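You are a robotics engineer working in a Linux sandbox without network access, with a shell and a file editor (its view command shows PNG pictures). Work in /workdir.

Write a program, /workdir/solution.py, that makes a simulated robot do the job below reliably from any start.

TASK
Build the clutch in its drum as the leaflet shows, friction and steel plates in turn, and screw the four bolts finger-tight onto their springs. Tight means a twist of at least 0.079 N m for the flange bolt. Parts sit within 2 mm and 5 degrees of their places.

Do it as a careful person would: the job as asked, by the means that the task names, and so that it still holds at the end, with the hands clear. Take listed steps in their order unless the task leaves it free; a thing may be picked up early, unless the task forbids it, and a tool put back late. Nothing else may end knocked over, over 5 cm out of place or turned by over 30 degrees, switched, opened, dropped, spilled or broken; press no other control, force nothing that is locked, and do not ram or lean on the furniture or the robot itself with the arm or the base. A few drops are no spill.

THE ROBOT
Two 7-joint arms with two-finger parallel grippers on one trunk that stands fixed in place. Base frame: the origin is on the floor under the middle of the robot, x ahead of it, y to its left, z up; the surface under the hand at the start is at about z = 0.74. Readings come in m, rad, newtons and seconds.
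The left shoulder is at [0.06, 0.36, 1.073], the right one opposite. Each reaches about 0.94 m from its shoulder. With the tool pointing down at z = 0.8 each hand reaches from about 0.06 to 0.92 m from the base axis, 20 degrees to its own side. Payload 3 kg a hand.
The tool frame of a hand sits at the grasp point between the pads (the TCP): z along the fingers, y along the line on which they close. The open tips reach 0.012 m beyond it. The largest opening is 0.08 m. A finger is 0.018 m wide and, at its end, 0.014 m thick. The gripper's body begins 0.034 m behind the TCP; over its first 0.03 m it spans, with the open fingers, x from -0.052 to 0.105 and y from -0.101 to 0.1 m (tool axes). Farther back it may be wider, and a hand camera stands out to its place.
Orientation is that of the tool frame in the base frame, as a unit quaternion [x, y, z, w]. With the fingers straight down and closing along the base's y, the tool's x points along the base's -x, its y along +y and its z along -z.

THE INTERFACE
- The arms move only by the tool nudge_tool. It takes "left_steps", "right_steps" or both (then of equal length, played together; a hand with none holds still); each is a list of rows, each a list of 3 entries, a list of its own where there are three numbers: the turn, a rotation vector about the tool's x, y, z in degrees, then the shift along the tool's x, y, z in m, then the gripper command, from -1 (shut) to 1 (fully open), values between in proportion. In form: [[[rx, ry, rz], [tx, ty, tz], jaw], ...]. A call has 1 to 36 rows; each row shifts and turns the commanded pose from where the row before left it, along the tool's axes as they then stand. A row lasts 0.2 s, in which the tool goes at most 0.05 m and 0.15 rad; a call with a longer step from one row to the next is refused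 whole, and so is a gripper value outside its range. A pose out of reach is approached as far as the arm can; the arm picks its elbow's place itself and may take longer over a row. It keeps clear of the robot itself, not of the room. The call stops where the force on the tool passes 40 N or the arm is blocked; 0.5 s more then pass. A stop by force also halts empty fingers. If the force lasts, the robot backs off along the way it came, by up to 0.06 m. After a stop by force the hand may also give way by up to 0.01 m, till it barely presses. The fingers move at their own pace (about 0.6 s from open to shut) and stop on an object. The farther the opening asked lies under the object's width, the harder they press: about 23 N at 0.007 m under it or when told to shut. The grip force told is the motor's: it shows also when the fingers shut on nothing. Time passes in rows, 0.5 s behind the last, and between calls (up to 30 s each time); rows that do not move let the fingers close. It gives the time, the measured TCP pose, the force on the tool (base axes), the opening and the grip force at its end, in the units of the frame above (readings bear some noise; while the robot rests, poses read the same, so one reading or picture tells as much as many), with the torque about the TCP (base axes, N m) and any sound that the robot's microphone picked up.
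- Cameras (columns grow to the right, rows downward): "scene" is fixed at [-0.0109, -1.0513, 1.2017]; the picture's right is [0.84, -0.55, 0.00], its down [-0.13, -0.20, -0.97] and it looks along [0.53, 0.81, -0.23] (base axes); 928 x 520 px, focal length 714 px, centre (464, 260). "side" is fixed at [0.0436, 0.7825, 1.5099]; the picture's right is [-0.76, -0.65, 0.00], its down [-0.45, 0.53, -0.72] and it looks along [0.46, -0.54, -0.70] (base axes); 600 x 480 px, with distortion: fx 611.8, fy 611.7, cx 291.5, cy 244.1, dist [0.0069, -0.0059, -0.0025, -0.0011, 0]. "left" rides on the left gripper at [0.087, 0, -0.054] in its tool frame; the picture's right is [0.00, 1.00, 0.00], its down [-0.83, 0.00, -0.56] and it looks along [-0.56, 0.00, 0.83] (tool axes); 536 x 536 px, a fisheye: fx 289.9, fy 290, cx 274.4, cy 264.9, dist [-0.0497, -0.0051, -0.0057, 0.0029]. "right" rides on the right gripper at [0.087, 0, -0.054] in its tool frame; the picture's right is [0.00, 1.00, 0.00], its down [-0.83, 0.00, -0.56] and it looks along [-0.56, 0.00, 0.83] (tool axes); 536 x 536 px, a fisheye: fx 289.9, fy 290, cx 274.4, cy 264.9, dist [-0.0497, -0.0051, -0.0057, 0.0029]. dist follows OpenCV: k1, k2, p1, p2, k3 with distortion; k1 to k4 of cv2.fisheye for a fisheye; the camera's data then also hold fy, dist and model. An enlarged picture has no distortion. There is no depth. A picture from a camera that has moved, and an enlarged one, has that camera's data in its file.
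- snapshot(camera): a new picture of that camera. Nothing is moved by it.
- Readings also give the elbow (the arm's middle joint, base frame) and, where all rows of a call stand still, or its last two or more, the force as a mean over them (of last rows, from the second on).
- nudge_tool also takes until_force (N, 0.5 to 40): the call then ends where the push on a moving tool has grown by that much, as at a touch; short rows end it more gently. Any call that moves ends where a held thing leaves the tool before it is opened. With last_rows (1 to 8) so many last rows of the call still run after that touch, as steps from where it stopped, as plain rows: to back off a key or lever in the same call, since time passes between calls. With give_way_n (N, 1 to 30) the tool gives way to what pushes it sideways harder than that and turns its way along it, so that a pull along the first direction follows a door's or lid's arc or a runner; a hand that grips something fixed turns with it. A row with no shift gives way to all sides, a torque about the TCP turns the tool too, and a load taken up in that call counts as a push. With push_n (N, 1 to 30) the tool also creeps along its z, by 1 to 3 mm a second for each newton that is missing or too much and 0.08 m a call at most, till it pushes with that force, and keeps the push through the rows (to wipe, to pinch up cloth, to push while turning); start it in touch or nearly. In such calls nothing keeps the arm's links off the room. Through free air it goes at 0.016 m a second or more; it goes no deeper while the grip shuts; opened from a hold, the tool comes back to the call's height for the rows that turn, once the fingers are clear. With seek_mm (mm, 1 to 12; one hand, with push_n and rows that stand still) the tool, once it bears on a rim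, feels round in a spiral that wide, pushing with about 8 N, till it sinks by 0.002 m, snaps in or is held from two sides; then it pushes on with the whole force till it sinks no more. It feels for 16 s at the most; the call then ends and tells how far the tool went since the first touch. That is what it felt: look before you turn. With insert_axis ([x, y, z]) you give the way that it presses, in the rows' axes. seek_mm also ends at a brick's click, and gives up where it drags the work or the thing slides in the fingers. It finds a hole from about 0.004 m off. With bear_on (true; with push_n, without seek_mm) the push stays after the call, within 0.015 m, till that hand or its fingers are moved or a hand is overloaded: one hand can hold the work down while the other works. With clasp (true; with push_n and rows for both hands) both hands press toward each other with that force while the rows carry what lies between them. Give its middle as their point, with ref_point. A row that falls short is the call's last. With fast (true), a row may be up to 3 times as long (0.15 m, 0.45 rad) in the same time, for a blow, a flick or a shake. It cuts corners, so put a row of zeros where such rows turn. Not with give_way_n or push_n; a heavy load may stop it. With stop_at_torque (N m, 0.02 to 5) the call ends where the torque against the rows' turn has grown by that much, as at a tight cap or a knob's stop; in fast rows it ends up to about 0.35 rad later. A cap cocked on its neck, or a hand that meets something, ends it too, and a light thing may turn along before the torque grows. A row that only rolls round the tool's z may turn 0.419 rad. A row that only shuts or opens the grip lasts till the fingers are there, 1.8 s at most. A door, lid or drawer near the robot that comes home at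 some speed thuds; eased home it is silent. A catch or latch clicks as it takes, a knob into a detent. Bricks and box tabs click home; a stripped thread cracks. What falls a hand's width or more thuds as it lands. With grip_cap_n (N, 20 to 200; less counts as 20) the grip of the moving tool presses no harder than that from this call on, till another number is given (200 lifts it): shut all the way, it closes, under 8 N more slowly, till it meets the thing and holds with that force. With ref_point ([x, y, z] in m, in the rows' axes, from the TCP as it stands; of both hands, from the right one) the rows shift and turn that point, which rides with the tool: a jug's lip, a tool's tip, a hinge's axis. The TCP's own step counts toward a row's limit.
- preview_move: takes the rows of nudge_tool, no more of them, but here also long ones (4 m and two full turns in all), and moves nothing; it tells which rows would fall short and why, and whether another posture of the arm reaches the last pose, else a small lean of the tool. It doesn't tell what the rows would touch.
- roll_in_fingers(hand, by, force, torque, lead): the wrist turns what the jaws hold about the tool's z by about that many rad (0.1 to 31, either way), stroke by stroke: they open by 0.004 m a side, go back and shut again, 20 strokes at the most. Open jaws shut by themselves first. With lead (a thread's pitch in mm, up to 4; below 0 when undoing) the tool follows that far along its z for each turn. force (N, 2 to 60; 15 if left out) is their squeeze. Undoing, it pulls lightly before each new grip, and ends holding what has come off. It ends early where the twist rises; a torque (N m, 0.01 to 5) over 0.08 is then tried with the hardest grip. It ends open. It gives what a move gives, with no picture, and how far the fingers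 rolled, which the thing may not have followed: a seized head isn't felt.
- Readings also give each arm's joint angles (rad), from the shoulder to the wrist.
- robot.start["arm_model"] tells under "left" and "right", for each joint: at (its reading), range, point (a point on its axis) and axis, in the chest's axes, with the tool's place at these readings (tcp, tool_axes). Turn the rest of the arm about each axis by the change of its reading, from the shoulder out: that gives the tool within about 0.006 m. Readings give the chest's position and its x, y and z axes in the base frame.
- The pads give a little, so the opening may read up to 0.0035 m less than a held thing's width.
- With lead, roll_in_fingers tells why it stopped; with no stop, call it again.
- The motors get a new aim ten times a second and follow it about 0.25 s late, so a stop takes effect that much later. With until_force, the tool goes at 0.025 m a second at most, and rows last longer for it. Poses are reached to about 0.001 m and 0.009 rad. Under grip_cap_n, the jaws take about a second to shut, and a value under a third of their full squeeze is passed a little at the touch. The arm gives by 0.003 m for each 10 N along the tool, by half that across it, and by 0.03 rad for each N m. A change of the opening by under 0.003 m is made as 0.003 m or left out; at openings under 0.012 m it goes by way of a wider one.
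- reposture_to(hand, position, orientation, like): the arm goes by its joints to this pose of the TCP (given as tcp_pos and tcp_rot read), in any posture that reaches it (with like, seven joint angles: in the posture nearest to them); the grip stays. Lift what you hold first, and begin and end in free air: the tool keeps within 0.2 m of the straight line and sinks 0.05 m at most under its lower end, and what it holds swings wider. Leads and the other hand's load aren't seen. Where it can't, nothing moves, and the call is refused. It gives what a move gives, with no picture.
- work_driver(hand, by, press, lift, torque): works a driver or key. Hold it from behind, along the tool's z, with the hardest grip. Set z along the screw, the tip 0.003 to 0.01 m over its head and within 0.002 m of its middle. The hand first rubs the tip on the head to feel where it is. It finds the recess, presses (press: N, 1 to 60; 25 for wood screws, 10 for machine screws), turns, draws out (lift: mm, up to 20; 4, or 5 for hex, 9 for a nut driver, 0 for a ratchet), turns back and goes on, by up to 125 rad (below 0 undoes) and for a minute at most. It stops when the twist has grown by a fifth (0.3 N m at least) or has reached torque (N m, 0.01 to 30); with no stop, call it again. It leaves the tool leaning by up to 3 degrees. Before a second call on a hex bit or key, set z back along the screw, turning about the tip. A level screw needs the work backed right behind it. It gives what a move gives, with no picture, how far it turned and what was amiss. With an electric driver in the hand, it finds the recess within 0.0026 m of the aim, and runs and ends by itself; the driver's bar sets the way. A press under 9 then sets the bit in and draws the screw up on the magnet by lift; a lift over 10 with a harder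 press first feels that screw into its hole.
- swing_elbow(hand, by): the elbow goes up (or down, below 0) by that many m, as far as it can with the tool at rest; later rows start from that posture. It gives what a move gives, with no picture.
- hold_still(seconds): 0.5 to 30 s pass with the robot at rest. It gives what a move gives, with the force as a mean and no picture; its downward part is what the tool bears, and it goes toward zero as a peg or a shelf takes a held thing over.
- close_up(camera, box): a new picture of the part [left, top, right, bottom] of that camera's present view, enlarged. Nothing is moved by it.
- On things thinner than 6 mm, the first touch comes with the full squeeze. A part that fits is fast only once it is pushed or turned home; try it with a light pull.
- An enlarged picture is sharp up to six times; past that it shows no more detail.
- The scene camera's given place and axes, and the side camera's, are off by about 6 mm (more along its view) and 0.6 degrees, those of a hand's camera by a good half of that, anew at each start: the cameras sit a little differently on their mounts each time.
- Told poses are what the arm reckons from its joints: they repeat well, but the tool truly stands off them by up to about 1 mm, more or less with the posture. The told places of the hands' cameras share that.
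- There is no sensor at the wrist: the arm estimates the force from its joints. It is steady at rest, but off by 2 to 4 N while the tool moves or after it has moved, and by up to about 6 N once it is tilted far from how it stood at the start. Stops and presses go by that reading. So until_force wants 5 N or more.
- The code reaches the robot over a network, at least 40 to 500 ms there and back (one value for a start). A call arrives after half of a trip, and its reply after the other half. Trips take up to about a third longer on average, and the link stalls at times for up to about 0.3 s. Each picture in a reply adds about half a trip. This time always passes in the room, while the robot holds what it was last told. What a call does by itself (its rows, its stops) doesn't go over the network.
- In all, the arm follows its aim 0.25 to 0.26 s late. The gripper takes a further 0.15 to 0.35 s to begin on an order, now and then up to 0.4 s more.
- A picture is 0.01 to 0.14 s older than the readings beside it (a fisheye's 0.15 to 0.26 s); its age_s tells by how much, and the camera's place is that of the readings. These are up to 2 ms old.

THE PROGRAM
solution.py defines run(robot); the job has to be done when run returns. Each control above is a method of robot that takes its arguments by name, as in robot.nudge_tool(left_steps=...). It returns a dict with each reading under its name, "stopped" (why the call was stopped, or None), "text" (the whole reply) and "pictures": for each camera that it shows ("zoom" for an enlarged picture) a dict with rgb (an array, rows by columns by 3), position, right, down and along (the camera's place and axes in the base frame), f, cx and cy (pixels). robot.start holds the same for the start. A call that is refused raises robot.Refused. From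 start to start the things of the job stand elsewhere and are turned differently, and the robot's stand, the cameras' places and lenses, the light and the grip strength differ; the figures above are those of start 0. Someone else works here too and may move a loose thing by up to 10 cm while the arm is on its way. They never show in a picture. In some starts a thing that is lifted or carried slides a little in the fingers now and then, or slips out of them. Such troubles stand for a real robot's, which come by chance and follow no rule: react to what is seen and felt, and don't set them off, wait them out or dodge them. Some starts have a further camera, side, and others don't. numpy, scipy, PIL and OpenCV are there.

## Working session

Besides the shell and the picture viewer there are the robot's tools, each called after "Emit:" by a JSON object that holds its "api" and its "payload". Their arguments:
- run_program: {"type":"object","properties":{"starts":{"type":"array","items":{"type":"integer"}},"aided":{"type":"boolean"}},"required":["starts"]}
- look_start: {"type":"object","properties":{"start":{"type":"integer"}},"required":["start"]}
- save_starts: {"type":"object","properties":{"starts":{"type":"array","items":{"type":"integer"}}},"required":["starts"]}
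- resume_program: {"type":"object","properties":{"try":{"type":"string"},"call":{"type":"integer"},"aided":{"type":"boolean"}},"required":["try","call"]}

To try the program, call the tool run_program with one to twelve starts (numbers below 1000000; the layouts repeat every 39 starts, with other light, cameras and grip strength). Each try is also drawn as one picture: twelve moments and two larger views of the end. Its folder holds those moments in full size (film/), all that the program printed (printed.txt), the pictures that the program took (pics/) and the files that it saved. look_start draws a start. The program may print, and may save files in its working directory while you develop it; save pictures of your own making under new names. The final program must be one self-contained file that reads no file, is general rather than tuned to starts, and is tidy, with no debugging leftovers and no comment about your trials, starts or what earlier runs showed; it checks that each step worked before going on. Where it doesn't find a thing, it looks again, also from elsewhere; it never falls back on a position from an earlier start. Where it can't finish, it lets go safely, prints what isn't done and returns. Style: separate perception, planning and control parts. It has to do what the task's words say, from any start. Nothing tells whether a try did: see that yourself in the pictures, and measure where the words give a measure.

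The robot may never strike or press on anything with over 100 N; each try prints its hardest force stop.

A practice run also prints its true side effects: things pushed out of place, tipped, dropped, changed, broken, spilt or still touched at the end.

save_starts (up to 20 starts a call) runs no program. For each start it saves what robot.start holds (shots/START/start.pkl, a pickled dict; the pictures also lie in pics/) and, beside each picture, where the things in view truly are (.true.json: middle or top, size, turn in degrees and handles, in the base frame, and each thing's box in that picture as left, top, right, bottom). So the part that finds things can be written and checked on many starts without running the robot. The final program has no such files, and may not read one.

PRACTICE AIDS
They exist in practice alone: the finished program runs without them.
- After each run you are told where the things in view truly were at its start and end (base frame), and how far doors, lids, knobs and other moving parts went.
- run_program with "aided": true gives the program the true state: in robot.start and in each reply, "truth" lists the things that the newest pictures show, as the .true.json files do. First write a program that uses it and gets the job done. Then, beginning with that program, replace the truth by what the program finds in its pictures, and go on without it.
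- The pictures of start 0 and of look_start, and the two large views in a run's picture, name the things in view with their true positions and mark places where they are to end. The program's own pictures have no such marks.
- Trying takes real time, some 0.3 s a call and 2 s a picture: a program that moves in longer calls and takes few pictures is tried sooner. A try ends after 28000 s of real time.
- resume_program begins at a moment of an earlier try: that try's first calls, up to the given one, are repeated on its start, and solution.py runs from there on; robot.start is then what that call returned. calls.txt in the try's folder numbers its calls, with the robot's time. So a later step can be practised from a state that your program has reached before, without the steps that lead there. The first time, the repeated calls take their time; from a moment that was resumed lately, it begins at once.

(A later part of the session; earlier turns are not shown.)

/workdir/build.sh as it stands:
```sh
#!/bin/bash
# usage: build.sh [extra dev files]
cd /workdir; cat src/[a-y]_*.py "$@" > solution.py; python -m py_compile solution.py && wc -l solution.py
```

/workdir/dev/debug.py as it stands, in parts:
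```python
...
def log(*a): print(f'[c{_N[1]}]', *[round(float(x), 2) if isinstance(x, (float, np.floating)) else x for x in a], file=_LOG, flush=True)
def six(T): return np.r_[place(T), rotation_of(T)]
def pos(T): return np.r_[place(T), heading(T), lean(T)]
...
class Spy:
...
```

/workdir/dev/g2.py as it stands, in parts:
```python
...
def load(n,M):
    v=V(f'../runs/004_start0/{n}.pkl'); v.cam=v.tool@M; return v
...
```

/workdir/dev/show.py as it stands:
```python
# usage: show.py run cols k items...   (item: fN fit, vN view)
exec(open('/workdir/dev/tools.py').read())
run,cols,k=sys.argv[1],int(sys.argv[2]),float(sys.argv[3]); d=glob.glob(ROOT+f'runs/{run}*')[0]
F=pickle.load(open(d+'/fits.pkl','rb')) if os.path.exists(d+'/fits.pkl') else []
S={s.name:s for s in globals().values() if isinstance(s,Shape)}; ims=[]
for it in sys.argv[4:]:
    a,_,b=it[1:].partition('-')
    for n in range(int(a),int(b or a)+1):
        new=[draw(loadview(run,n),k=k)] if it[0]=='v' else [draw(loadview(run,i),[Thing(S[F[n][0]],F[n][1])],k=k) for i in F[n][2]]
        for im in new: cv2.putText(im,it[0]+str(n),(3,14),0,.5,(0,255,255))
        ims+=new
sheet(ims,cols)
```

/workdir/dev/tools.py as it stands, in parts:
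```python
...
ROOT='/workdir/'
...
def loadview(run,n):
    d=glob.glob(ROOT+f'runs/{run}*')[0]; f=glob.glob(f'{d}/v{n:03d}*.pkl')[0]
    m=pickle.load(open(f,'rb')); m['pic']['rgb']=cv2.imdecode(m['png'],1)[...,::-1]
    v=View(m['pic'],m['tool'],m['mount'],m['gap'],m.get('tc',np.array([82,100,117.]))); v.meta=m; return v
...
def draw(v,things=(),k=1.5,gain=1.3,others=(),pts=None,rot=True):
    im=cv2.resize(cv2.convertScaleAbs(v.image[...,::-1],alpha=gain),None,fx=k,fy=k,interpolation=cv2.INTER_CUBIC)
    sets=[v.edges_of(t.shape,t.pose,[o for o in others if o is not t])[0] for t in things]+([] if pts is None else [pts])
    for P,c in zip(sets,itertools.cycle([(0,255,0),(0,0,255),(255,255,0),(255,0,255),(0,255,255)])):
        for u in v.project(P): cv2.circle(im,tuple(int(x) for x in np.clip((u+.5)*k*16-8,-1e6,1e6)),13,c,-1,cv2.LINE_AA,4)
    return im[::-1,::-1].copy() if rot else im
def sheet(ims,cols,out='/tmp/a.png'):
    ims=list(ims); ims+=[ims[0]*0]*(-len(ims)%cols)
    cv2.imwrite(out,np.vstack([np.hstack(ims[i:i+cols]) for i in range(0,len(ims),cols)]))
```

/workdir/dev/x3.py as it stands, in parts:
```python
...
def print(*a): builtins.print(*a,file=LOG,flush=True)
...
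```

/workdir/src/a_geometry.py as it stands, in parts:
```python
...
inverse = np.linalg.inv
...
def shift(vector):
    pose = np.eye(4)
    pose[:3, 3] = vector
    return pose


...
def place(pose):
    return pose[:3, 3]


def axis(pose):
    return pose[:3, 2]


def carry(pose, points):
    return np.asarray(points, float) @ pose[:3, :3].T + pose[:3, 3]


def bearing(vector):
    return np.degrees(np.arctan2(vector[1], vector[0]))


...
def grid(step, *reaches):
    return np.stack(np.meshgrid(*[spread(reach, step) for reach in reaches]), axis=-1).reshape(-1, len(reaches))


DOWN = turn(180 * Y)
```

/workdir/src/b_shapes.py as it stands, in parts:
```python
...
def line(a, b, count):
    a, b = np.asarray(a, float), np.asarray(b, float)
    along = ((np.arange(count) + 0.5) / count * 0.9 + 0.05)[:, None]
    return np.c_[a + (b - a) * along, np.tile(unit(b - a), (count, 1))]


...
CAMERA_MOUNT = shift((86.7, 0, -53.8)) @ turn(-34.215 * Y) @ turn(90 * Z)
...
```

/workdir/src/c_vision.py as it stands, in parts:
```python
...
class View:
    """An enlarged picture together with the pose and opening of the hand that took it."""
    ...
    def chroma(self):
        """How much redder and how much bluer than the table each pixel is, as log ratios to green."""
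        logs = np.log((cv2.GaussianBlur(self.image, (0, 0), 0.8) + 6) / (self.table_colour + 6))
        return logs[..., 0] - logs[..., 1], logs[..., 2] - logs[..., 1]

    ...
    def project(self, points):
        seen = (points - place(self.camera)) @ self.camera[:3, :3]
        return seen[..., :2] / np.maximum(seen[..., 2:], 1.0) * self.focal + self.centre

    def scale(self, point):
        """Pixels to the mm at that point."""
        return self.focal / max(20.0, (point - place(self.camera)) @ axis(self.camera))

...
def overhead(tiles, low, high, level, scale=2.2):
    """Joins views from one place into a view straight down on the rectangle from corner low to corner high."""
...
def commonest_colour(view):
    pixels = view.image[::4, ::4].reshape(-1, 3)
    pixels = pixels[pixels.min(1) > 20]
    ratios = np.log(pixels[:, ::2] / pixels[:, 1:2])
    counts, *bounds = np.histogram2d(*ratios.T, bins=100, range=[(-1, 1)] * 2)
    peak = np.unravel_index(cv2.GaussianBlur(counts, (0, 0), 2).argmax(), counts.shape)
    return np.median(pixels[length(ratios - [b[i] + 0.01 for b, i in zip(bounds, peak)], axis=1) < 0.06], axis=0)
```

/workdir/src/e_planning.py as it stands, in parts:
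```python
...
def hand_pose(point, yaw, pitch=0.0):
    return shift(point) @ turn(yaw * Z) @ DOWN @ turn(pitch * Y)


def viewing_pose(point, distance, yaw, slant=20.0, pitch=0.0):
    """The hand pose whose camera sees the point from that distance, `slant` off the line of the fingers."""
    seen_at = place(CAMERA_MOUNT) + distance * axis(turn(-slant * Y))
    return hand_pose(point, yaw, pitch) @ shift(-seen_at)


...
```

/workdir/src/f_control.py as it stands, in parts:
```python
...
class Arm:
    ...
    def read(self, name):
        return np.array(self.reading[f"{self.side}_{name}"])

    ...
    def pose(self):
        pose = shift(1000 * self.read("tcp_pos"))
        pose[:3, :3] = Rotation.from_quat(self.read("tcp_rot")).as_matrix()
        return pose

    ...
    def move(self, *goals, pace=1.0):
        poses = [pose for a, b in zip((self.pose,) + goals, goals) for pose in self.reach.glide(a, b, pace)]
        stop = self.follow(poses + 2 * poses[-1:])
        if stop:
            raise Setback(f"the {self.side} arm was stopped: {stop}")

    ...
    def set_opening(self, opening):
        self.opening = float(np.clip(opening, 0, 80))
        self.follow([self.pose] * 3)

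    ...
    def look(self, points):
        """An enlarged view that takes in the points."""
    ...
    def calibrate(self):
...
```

View /workdir/start0/pics/000_side.png

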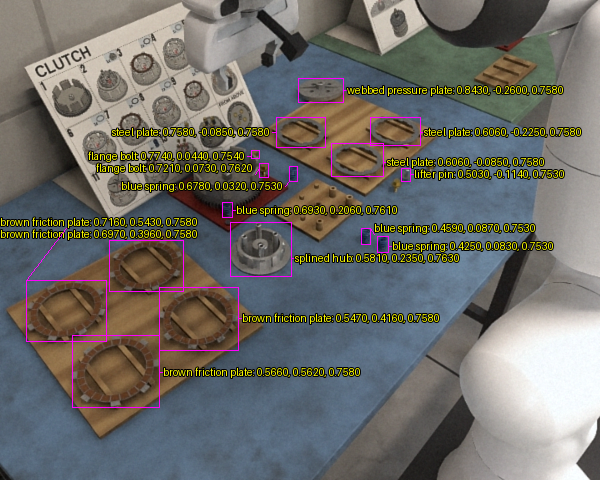

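```bash
cd /workdir && python - <<'E'
import sys; sys.path.insert(0,'dev'); from ed import *
sub('dev/tools.py',"d=glob.glob(ROOT+f'runs/{run}*')[0]; f","d=sorted(glob.glob(ROOT+f'runs/{run}*'))[0]; f")
sub('dev/show.py',"d=glob.glob(ROOT+f'runs/{run}*')[0]","d=sorted(glob.glob(ROOT+f'runs/{run}*'))[0]")
E
cat > dev/s1.py <<'E'
exec(open('/workdir/dev/tools.py').read())
def stations(s):
    out=[]
    for first,y in((4,520),(24,150),(14,-220)):
        tiles=[loadview(f'013_start{s}',first+k) for k in range(6)]
        out.append((tiles,y))
    return out
if __name__=='__main__':
    s=int(sys.argv[1]); ims=[]
    for tiles,y in stations(s):
        o=overhead(tiles,np.array([290,y-250.]),np.array([960,y+250.]),740)
        print(commonest_colour(o),[ (t.size,round(t.scale(np.array([x,y,740])),1)) for t,x in zip(tiles[::2],(400,625,850))])
        ims.append(draw(o,k=0.6,rot=False))
    sheet(ims,3)
E
python dev/s1.py 3; grep cal runs/013_*/log.txt | awk '{print $3}' | sort | head -4
```

```text
[75.64 81.68 87.16] [(array([536, 536]), np.float64(1.2)), (array([536, 536]), np.float64(0.7)), (array([536, 536]), np.float64(1.6))]
[76.5  82.72 88.31] [(array([536, 536]), np.float64(1.2)), (array([536, 536]), np.float64(0.7)), (array([536, 536]), np.float64(1.6))]
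[75.87 84.51 94.2 ] [(array([536, 536]), np.float64(1.2)), (array([536, 536]), np.float64(0.7)), (array([536, 536]), np.float64(1.6))]
0.8
0.8
0.81
0.82
```

View /tmp/a.png

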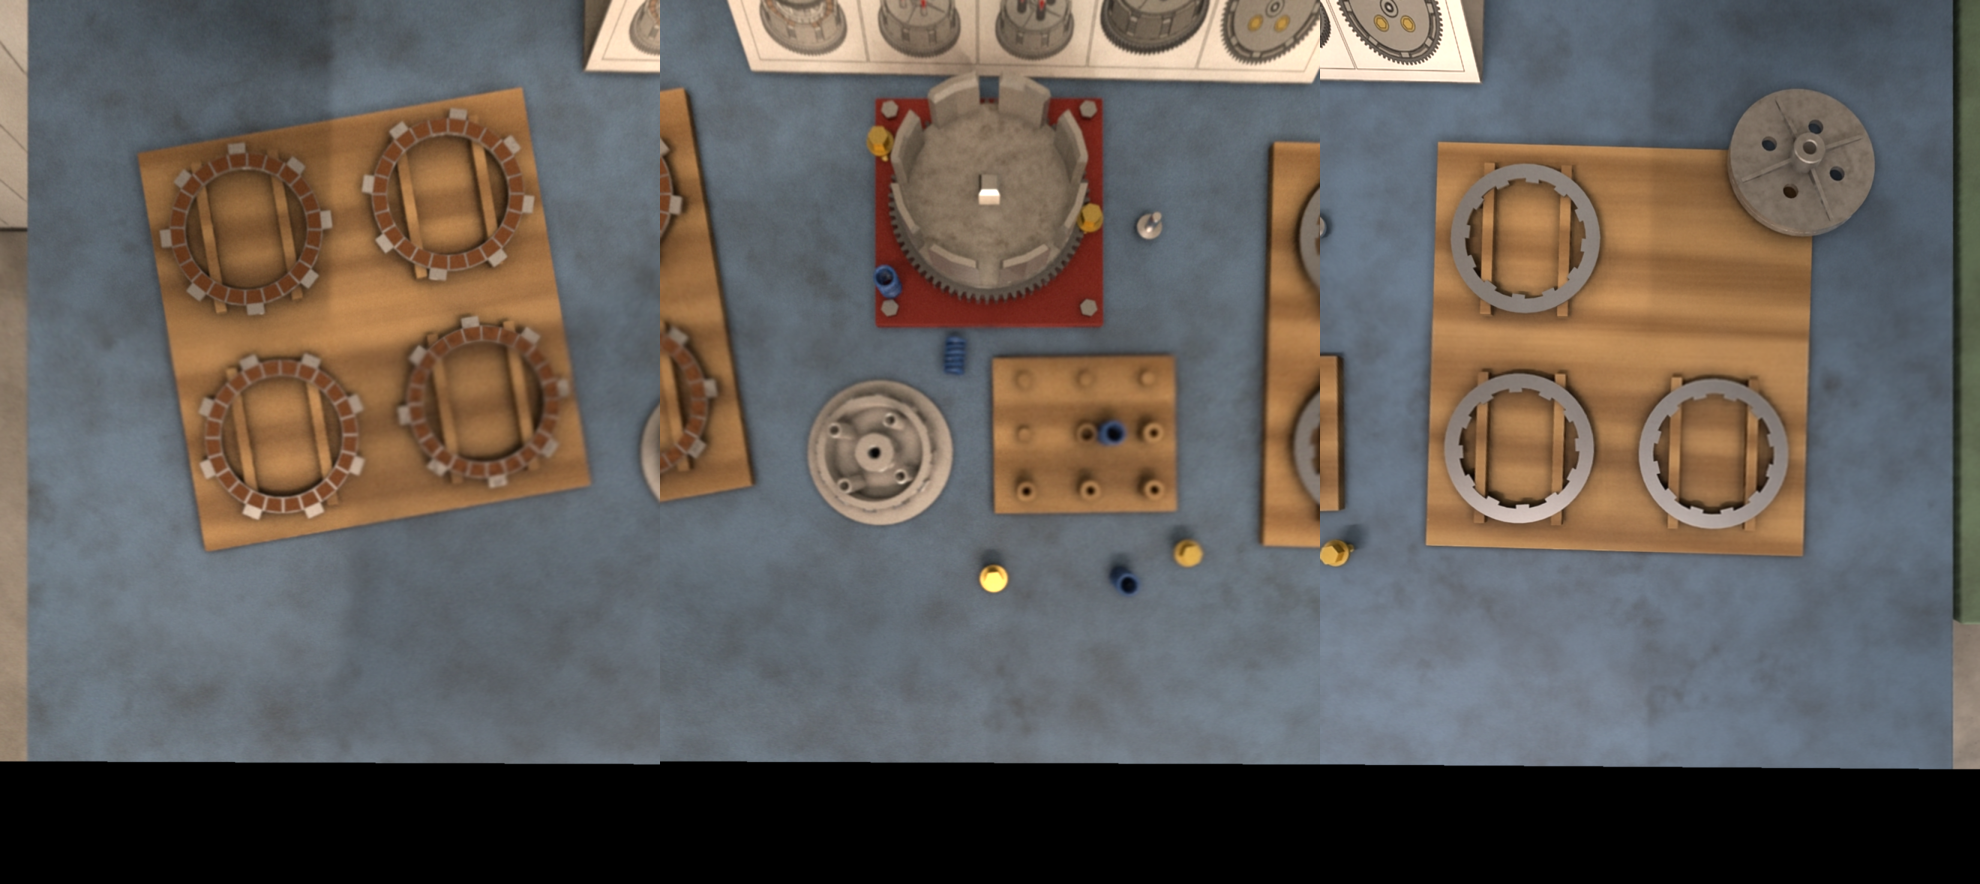

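```bash
cd /workdir && cat > /tmp/t.py <<'E'
import sys; sys.path.insert(0,'/workdir/dev')
from s1 import *
ims=[]
for s in (4,5,9,10,11,13,15,20,26,31,37):
    tiles,y=stations(s)[1]
    o=overhead(tiles,np.array([390,y-250.]),np.array([960,y+250.]),740)
    im=draw(o,k=0.42,rot=False); cv2.putText(im,str(s),(3,20),0,.7,(0,255,255)); ims.append(im)
print([(t.focal,t.centre) for t in tiles])
sheet(ims,4)
E
python /tmp/t.py
cat > dev/e6.py <<'E'
def run(robot):
    robot=Spy(robot); R=Arm(robot,'right')
    c=robot.start['pictures']['scene']; eye=np.array(c['position'])*1000
    p=np.array([450,-520,1100.]); b=bearing(p-eye)
    for k,yaw in enumerate((b-90,b,b+90)):
        R.move(hand_pose(p,yaw)); R.set_opening(30)
        q=p+(0,0,110)-eye; u=np.array([q@c['right'],q@c['down']])/(q@c['along'])*c['f']+(c['cx'],c['cy'])
        z=robot.close_up(camera='scene',box=[int(u[0]-150),int(max(0,u[1]-150)),int(u[0]+150),int(max(0,u[1]-150))+300])['pictures']['zoom']
        pickle.dump(dict(pic=z,tool=R.pose,gap=R.gap,j=R.read('joint angles')),open(f'h{k}.pkl','wb'))
E
./build.sh dev/debug.py dev/e6.py
```

```text
[(244.1, array([522.8, 522.8])), (246.6, array([  6.4, 528.2])), (373.4, array([479.1, 628.8])), (246.8, array([  6. , 528.6])), (753.1, array([509.2, 356.1])), (750.2, array([ 13.9, 356.5]))]
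698 solution.py
```

View /tmp/a.png

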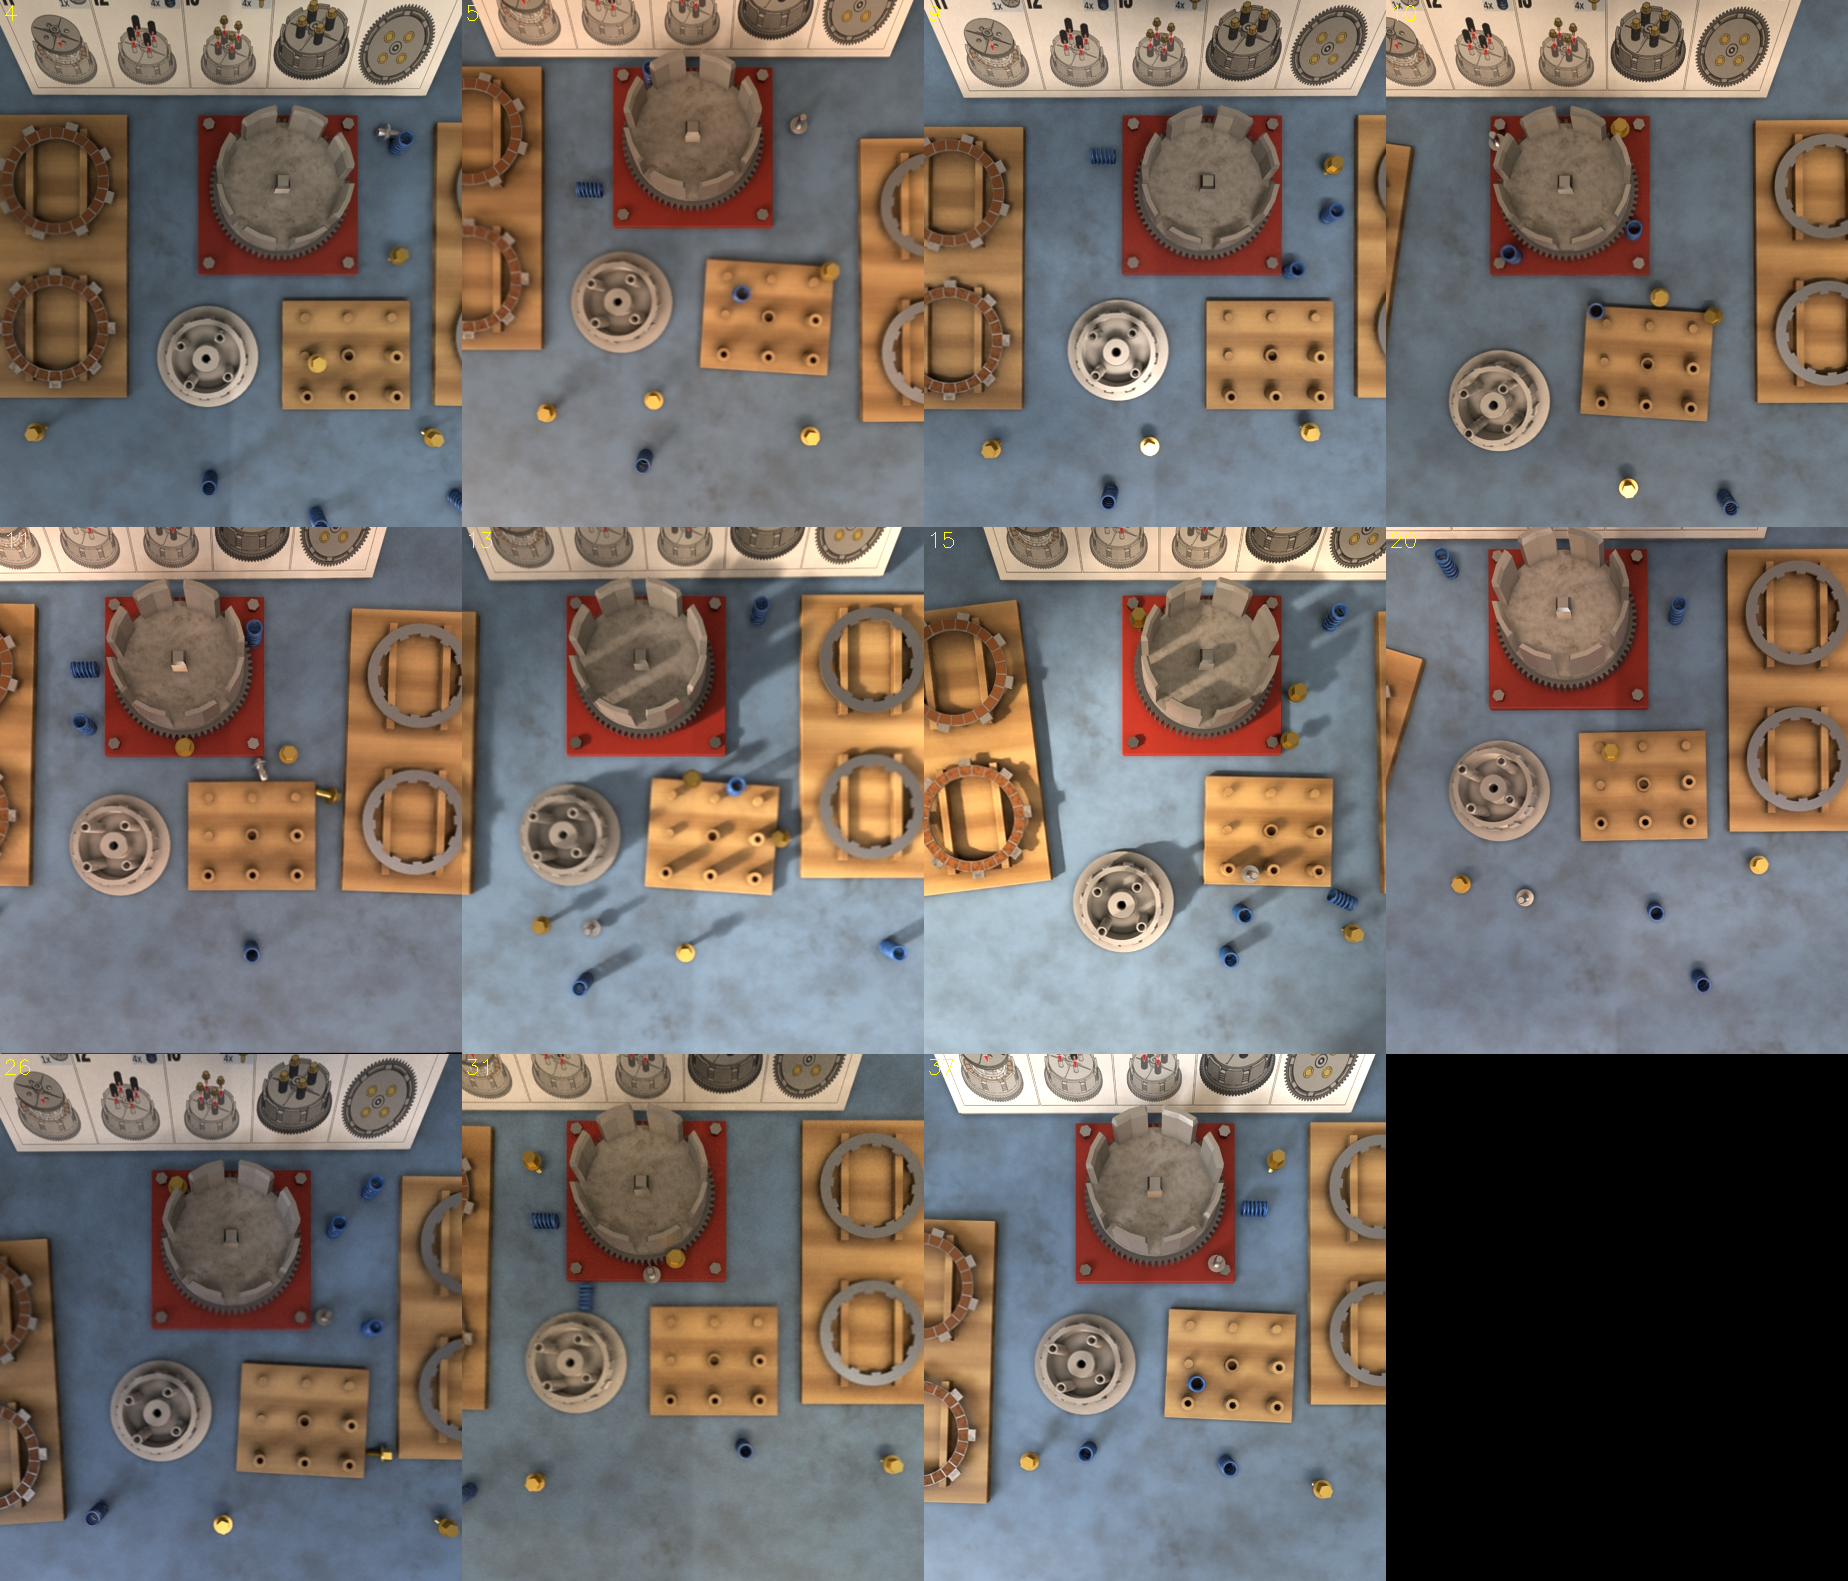

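Emit:
{"api": "run_program", "payload": {"starts": [0], "aided": true}}

```text
start 0: the program ran to its end; ended at 18 s after 9 calls; force stops 0; side effects: none; picture: runs/014_start0/film.png
truly, at the start (base frame, m): splined hub middle [0.581, 0.235, 0.763], turned -86.0 degrees; brown friction plate middle [0.547, 0.416, 0.758], turned -97.0 degrees; steel plate middle [0.606, -0.085, 0.758], turned -85.0 degrees; brown friction plate middle [0.566, 0.562, 0.758], turned -83.0 degrees; steel plate middle [0.606, -0.225, 0.758], turned -75.0 degrees; brown friction plate middle [0.697, 0.396, 0.758], turned -69.0 degrees; steel plate middle [0.758, -0.085, 0.758], turned -65.0 degrees; brown friction plate middle [0.716, 0.543, 0.758], turned -55.0 degrees; webbed pressure plate middle [0.843, -0.26, 0.758], turned -146.0 degrees; lifter pin middle [0.503, -0.114, 0.753], turned 84.0 degrees; blue spring middle [0.693, 0.206, 0.761], turned 157.0 degrees; blue spring middle [0.425, 0.083, 0.753], turned 82.0 degrees; blue spring middle [0.678, 0.032, 0.753], turned -164.0 degrees; blue spring middle [0.459, 0.087, 0.753], turned -3.0 degrees; flange bolt middle [0.774, 0.044, 0.754], turned 100.0 degrees; flange bolt middle [0.721, 0.073, 0.762], turned 90.0 degrees
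truly, at the end (base frame, m): splined hub middle [0.581, 0.235, 0.763], turned -86.0 degrees; brown friction plate middle [0.547, 0.416, 0.758], turned -97.0 degrees; steel plate middle [0.606, -0.085, 0.758], turned -85.0 degrees; brown friction plate middle [0.566, 0.562, 0.758], turned -83.0 degrees; steel plate middle [0.606, -0.225, 0.758], turned -75.0 degrees; brown friction plate middle [0.697, 0.396, 0.758], turned -69.0 degrees; steel plate middle [0.758, -0.085, 0.758], turned -65.0 degrees; brown friction plate middle [0.716, 0.543, 0.758], turned -55.0 degrees; webbed pressure plate middle [0.843, -0.26, 0.758], turned -146.0 degrees; lifter pin middle [0.503, -0.114, 0.753], turned 84.0 degrees; blue spring middle [0.693, 0.206, 0.761], turned 157.0 degrees; blue spring middle [0.425, 0.083, 0.753], turned 82.0 degrees; blue spring middle [0.678, 0.032, 0.753], turned -164.0 degrees; blue spring middle [0.459, 0.087, 0.753], turned -3.0 degrees; flange bolt middle [0.774, 0.044, 0.754], turned 100.0 degrees; flange bolt middle [0.721, 0.073, 0.762], turned 90.0 degrees
```

```bash
cd /workdir && cat > /tmp/t.py <<'E'
exec(open('/workdir/dev/tools.py').read())
ims=[]
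for k in range(3):
    d=pickle.load(open(f'runs/014_start0/h{k}.pkl','rb')); p=d['pic']; print(d['j'])
    cam=shift(np.array(p['position'])*1000); cam[:3,:3]=np.c_[p['right'],p['down'],p['along']]
    v=View(p,d['tool'],inverse(d['tool'])@cam,30,np.array([80,90,100.]))
    K=1.25; im=draw(v,k=K,rot=False,gain=1.1)
    e=X if k!=1 else Y
    for a in range(-120,121,20):
        for z in range(-260,21,20):
            u=(v.project(carry(d['tool'],a*e+z*Z))+.5)*K; cv2.circle(im,tuple(int(x) for x in u),2 if (a%100==0 or z%100==0) else 1,(0,0,255) if (a%100==0 or z%100==0) else (0,200,0),-1)
    ims.append(im)
sheet(ims,3)
for s in (0,3,20):
  for f in glob.glob(f'shots/{s}/pics/*.true.json'):
    j=json.load(open(f)); print(f,[k for k in j], set(t['name'] for t in j['things']))
    for t in j['things']:
        if not any(w in t['name'] for w in('plate','spring','bolt','pin','hub')): print(t)
E
python /tmp/t.py | cut -c1-400
```

```text
[-0.24 -0.41 -0.14  2.42 -0.06  1.13  0.38]
[ 0.02 -0.44 -0.37  2.41 -0.16  1.15 -1.11]
[ 0.3  -0.5  -0.61  2.41 -0.31  1.18 -2.56]
shots/0/pics/000_side.true.json ['time_s', 'things'] {'brown friction plate', 'lifter pin', 'splined hub', 'webbed pressure plate', 'blue spring', 'flange bolt', 'steel plate'}
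shots/0/pics/000_scene.true.json ['time_s', 'things'] {'brown friction plate', 'lifter pin', 'splined hub', 'webbed pressure plate', 'blue spring', 'flange bolt', 'steel plate'}
shots/0/pics/000_right.true.json ['time_s', 'things'] {'brown friction plate', 'lifter pin', 'splined hub', 'webbed pressure plate', 'blue spring', 'flange bolt', 'steel plate'}
shots/0/pics/000_left.true.json ['time_s', 'things'] {'brown friction plate', 'lifter pin', 'splined hub', 'webbed pressure plate', 'blue spring', 'flange bolt', 'steel plate'}
shots/3/pics/000_side.true.json ['time_s', 'things'] {'brown friction plate', 'lifter pin', 'splined hub', 'webbed pressure plate', 'blue spring', 'flange bolt', 'steel plate'}
shots/3/pics/000_scene.true.json ['time_s', 'things'] {'brown friction plate', 'lifter pin', 'splined hub', 'webbed pressure plate', 'blue spring', 'flange bolt', 'steel plate'}
shots/3/pics/000_right.true.json ['time_s', 'things'] {'brown friction plate', 'lifter pin', 'splined hub', 'webbed pressure plate', 'blue spring', 'flange bolt', 'steel plate'}
shots/3/pics/000_left.true.json ['time_s', 'things'] {'brown friction plate', 'lifter pin', 'splined hub', 'webbed pressure plate', 'blue spring', 'flange bolt', 'steel plate'}
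shots/20/pics/000_side.true.json ['time_s', 'things'] {'brown friction plate', 'lifter pin', 'splined hub', 'webbed pressure plate', 'blue spring', 'flange bolt', 'steel plate'}
shots/20/pics/000_scene.true.json ['time_s', 'things'] {'brown friction plate', 'lifter pin', 'splined hub', 'webbed pressure plate', 'blue spring', 'flange bolt', 'steel plate'}
shots/20/pics/000_right.true.json ['time_s', 'things'] {'brown friction plate', 'lifter pin', 'splined hub', 'webbed pressure plate', 'blue spring', 'flange bolt', 'steel plate'}
shots/20/pics/000_left.true.json ['time_s', 'things'] {'brown friction plate', 'lifter pin', 'splined hub', 'webbed pressure plate', 'blue spring', 'flange bolt', 'steel plate'}
```

View /tmp/a.png

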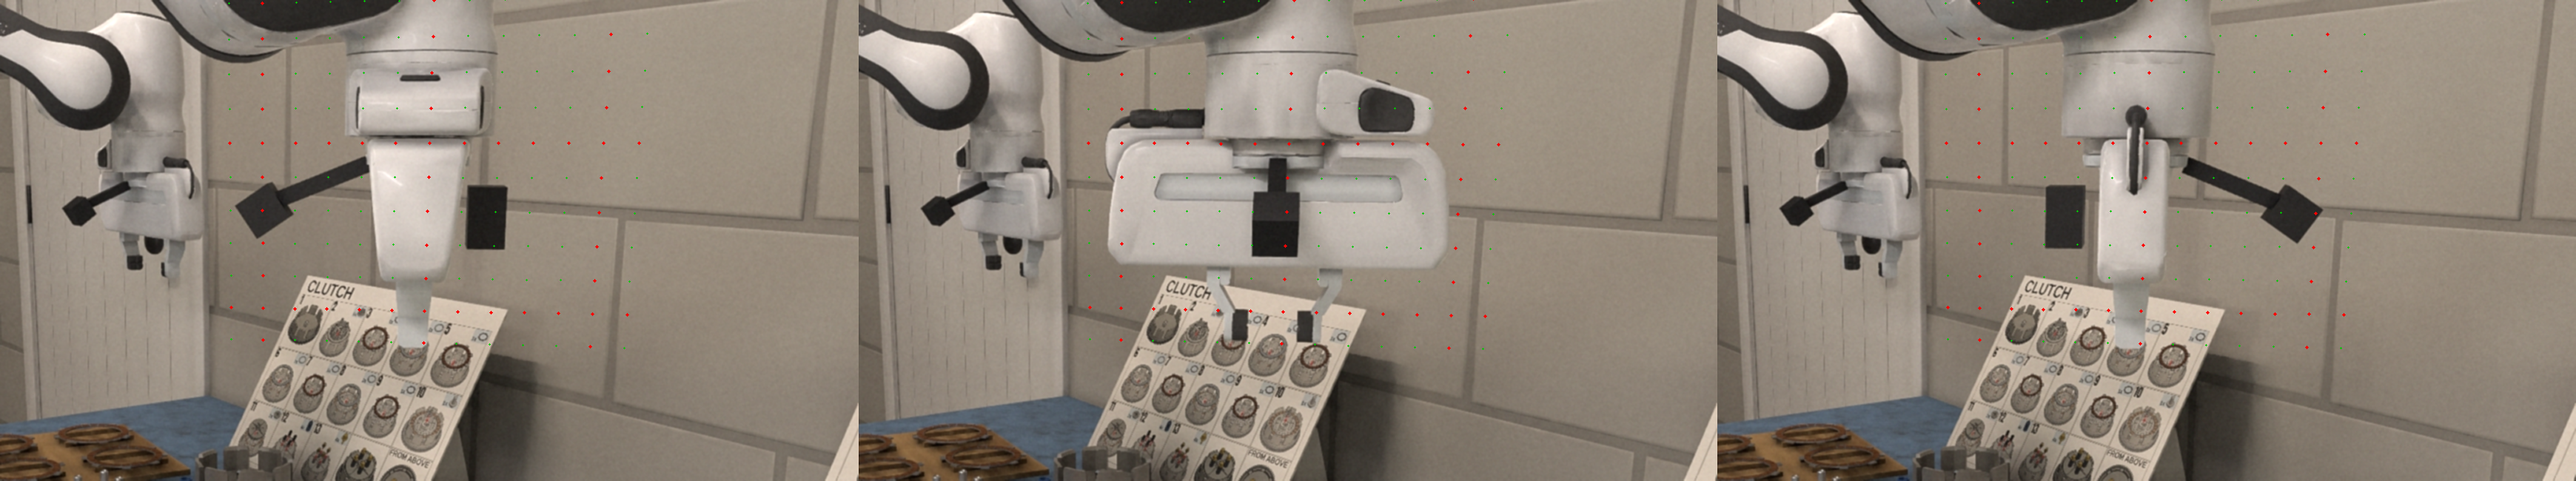

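```bash
cd /workdir && cat > /tmp/t.py <<'E'
import sys; sys.path.insert(0,'/workdir/dev')
from s1 import *
ims=[]
O={}
for s in (3,4,5,9,10,11,13,15,20,26,31,37):
    O[s]=[overhead(tiles,np.array([390,y-250.]),np.array([960,y+250.]),740,1.6) for tiles,y in stations(s)]
    px=np.vstack([o.image[::3,::3].reshape(-1,3) for o in O[s]])
    b=np.log((px[:,2]+6)/(px[:,0]+6)); tc=np.median(px[b>np.median(b)],axis=0); print(s,tc,commonest_colour(O[s][1]))
    for o in O[s]: o.table_colour=tc
    r,b=np.concatenate([np.array(o.chroma()).reshape(2,-1) for o in O[s]],1)
    px=np.vstack([o.image.reshape(-1,3) for o in O[s]])
    u=((r+1)*150).astype(int).clip(0,419); v=((1-b)*150).astype(int).clip(0,449)
    im=np.full((450,420,3),255,np.uint8); im[v,u]=px[:,::-1]
    for k in np.arange(-2,2,.5): cv2.line(im,(int((k+1)*150),0),(int((k+1)*150),450),(0,200,0) if k else (0,0,255)); cv2.line(im,(0,int((1-k)*150)),(450,int((1-k)*150)),(0,200,0) if k else (0,0,255))
    cv2.putText(im,str(s),(3,440),0,.7,(0,0,0)); ims.append(im)
sheet(ims,4)
E
python /tmp/t.py
```

```text
3 [75.65 83.09 90.17] [76.3  82.53 88.09]
4 [64.58 76.05 85.93] [65.69 75.88 85.23]
5 [91.33 95.44 99.33] [91.17 93.08 95.49]
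9 [74.35 86.73 98.08] [ 81.9   92.61 102.93]
10 [75.01 82.45 88.67] [75.04 81.72 86.66]
11 [ 91.1   95.61 104.82] [ 89.04  92.9  101.16]
13 [102.06 115.71 126.45] [107.4  118.94 129.13]
15 [80.14 89.78 97.11] [110.06 120.92 128.44]
20 [ 91.35  99.72 110.41] [ 91.26  96.42 105.39]
26 [59.27 69.5  82.84] [60.6  71.   84.94]
31 [81.44 89.43 93.49] [79.45 86.44 90.16]
37 [ 92.03 105.99 121.46] [ 89.57 102.4  116.02]
```

View /tmp/a.png

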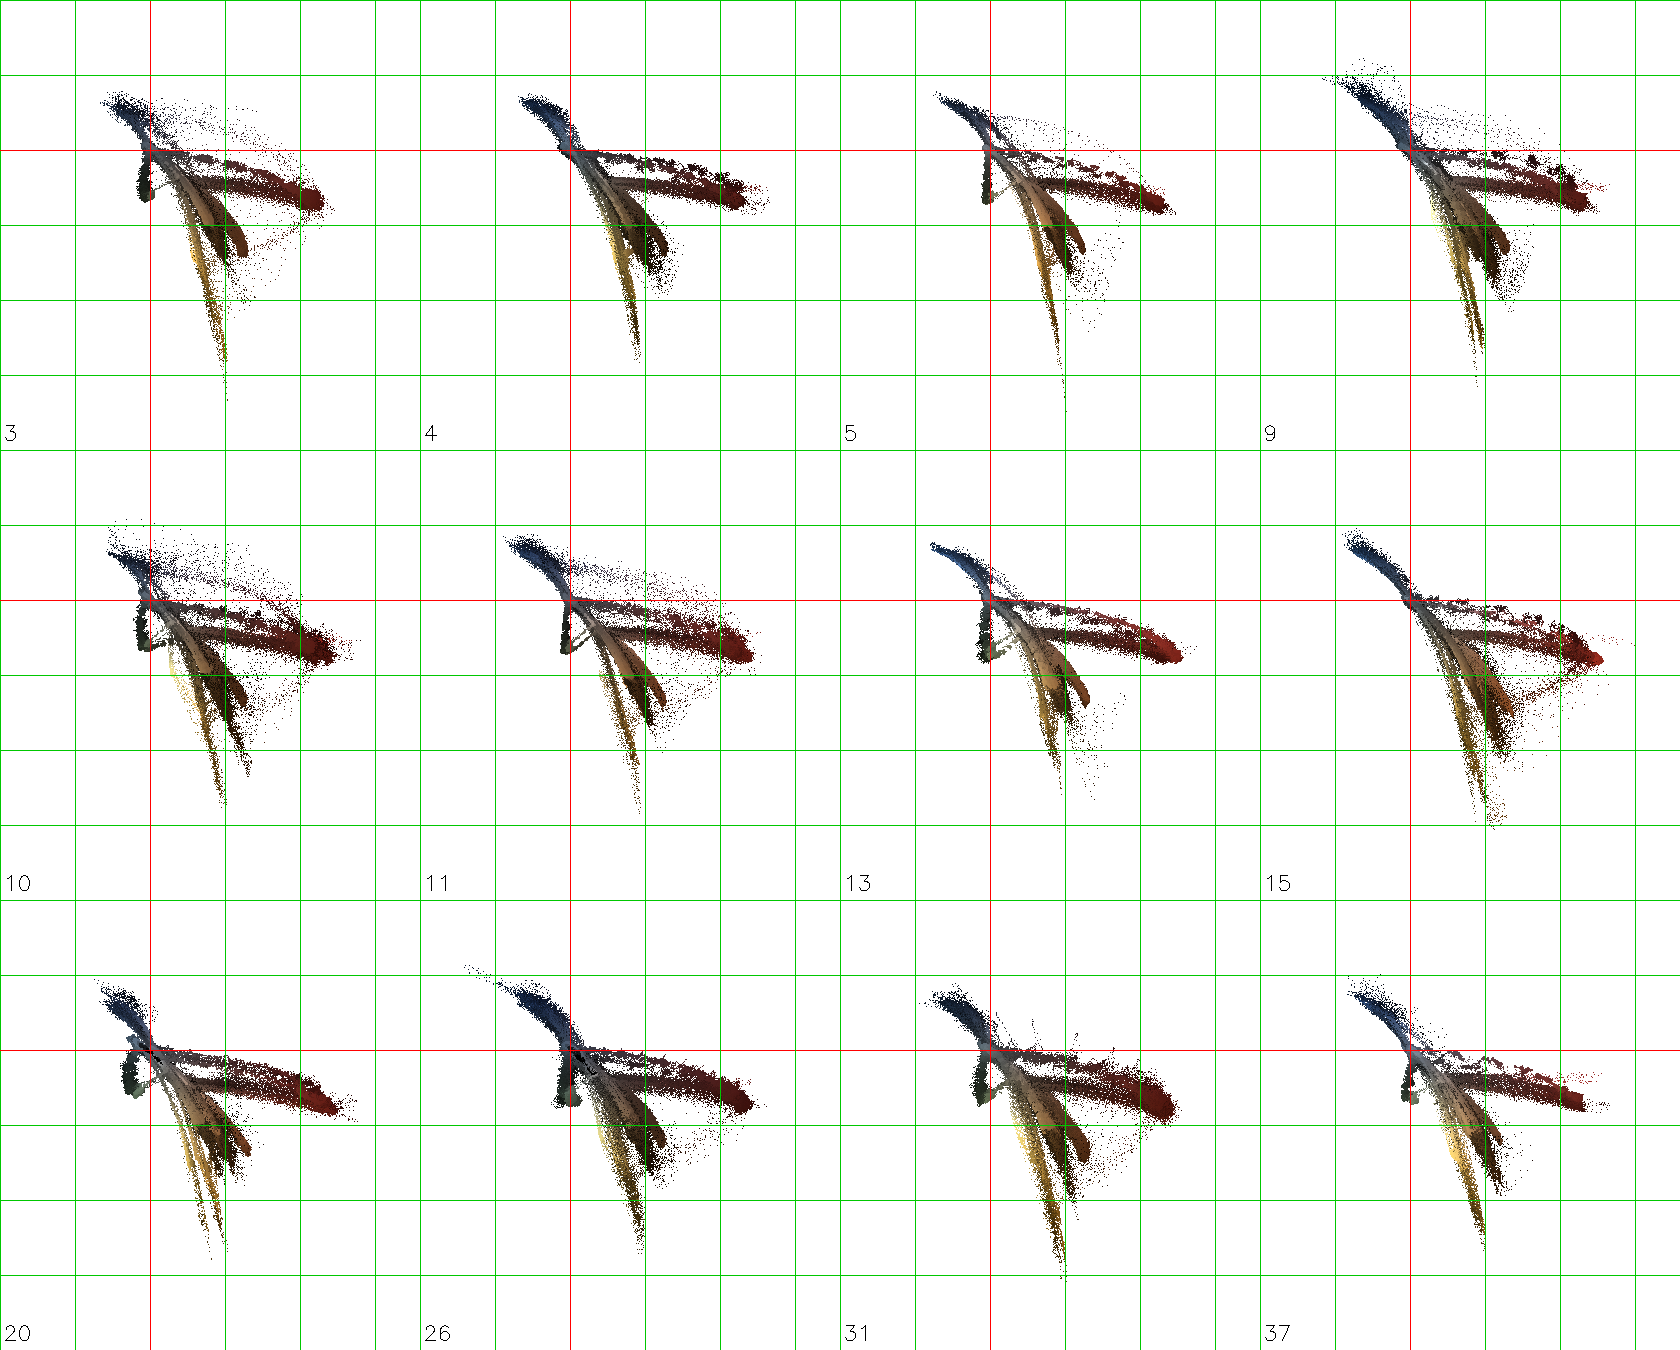

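```bash
cd /workdir && cat > dev/e7.py <<'E'
def run(robot):
    robot=Spy(robot); L,R=Arm(robot,'left'),Arm(robot,'right')
    def station(a,y,cal):
        eye=np.array([700,y,1180.])
        for x in(457,793):
            slope=np.degrees(np.arctan2(eye[0]-x,440))
            T=hand_pose(eye,180,(42-slope)*.8)@shift(-place(a.mount))
            a.move(T); log(a.side,pos(a.pose@DOWN),axis(a.pose),a.read('joint angles'))
            if cal:
                log('cal',a.calibrate(),six(a.mount@inverse(CAMERA_MOUNT))); cal=False
                a.move(hand_pose(eye,180,(42-slope)*.8)@shift(-place(a.mount)))
            for dy in(-125,125): v=a.look(grid(1,1,1,0)*(175,132,0)+(x,y+dy,740)); log(v.n,v.focal,v.centre,v.scale(np.array([x,y+dy,740])))
    station(L,520,1); station(R,-220,1); R.move(hand_pose((620,-560,1050),0)); station(L,150,0)
    p=np.array([625,78,755.])
    for yaw,sl in((180,10),(180,38),(-90,38),(0,38),(60,38)):
        L.move(viewing_pose(p,230,yaw,sl)); L.look(p+grid(1,1,1,1)*(70,80,18))
    for y in (0,150,300):
        L.move(hand_pose((620,y,1000),0,-40)); L.look(np.array([[870,-110,740],[870,380,740],[980,-110,1060],[980,380,1060]]))
E
./build.sh dev/debug.py dev/e7.py
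```

```text
707 solution.py
```

Emit:
{"api": "run_program", "payload": {"starts": [3], "aided": true}}

```text
start 3: the program ran to its end; ended at 83 s after 52 calls; force stops 0; side effects: none; picture: runs/015_start3/film.png
truly, at the start (base frame, m): splined hub middle [0.618, 0.232, 0.763], turned -80.0 degrees; brown friction plate middle [0.654, 0.409, 0.758], turned -80.0 degrees; steel plate middle [0.621, -0.125, 0.758], turned -87.0 degrees; brown friction plate middle [0.629, 0.554, 0.758], turned -66.0 degrees; steel plate middle [0.617, -0.266, 0.758], turned -77.0 degrees; brown friction plate middle [0.804, 0.434, 0.758], turned -52.0 degrees; steel plate middle [0.772, -0.129, 0.758], turned -67.0 degrees; brown friction plate middle [0.779, 0.58, 0.758], turned -38.0 degrees; webbed pressure plate middle [0.832, -0.331, 0.758], turned -67.0 degrees; lifter pin middle [0.785, 0.031, 0.753], turned -112.0 degrees; blue spring middle [0.631, 0.063, 0.762], turned 172.0 degrees; blue spring middle [0.689, 0.176, 0.748], turned -94.0 degrees; blue spring middle [0.524, 0.051, 0.753], turned 3.0 degrees; blue spring middle [0.74, 0.223, 0.761], turned 53.0 degrees; flange bolt middle [0.527, 0.147, 0.754], turned 35.0 degrees; flange bolt middle [0.837, 0.227, 0.762], turned 28.0 degrees
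truly, at the end (base frame, m): splined hub middle [0.618, 0.232, 0.763], turned -80.0 degrees; brown friction plate middle [0.654, 0.409, 0.758], turned -80.0 degrees; steel plate middle [0.621, -0.125, 0.758], turned -87.0 degrees; brown friction plate middle [0.629, 0.554, 0.758], turned -66.0 degrees; steel plate middle [0.617, -0.266, 0.758], turned -77.0 degrees; brown friction plate middle [0.804, 0.434, 0.758], turned -52.0 degrees; steel plate middle [0.772, -0.129, 0.758], turned -67.0 degrees; brown friction plate middle [0.779, 0.58, 0.758], turned -38.0 degrees; webbed pressure plate middle [0.832, -0.331, 0.758], turned -67.0 degrees; lifter pin middle [0.785, 0.031, 0.753], turned -112.0 degrees; blue spring middle [0.631, 0.063, 0.762], turned 172.0 degrees; blue spring middle [0.689, 0.176, 0.748], turned -94.0 degrees; blue spring middle [0.524, 0.051, 0.753], turned 3.0 degrees; blue spring middle [0.74, 0.223, 0.761], turned 53.0 degrees; flange bolt middle [0.527, 0.147, 0.754], turned 35.0 degrees; flange bolt middle [0.837, 0.227, 0.762], turned 28.0 degrees
```

```bash
cd /workdir && cat runs/015_start3/log.txt; python dev/show.py 015 4 0.85 v20-27
```

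```text
[c2] left [ 625.1   519.8  1111.1  -179.77   10.33] [ 0.18 -0.   -0.98] [ 0.18  0.   -0.47  2.01  0.07  0.96 -3.46]
[c8] cal 0.82 [ 1.63  0.85  1.28 -0.1  -0.02  0.34]
[c10] 4 715.0 [ 49.  226.6] 1.43
[c11] 5 715.5 [485.1 226.7] 1.43
[c12] left [ 671.2   521.7  1081.5  -179.63   42.96] [ 0.68  0.   -0.73] [ 1.42 -0.47 -1.71  2.23 -0.84  0.19 -2.85]
[c13] 6 584.1 [ 83.8 290.8] 1.3
[c14] 7 585.3 [447.8 290.9] 1.3
[c16] right [ 623.9  -219.6  1111.7   179.65   10.44] [ 0.18  0.   -0.98] [ 0.33 -0.02 -0.08  2.04 -0.05  0.95 -2.85]
[c22] cal 0.8 [-0.22 -0.83  1.85 -0.16  0.47  0.45]
[c24] 12 720.9 [ 53.2 218.6] 1.44
[c25] 13 711.9 [488.3 220.2] 1.42
[c26] right [ 672.9  -220.3  1082.2  -179.75   42.96] [ 0.68  0.   -0.73] [ 0.28  0.04 -0.12  2.25 -0.77  0.15 -2.26]
[c27] 14 586.6 [ 81.1 284. ] 1.31
[c28] 15 590.0 [447. 284.] 1.31
[c31] left [ 622.3   151.   1111.7  -179.88   10.44] [ 0.18  0.   -0.98] [ 2.18 -0.2  -1.74  1.95 -0.33  1.01 -2.57]
[c32] 16 715.5 [ 49.2 229.8] 1.43
[c33] 17 714.6 [486.5 229.8] 1.43
[c34] left [ 670.7   151.5  1081.1   179.63   43.33] [ 0.69 -0.   -0.73] [ 2.4  -0.17 -2.08  2.14 -1.13  0.36 -1.92]
[c35] 18 586.6 [ 81.9 286.8] 1.31
[c36] 19 590.0 [446.1 286.7] 1.31
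```

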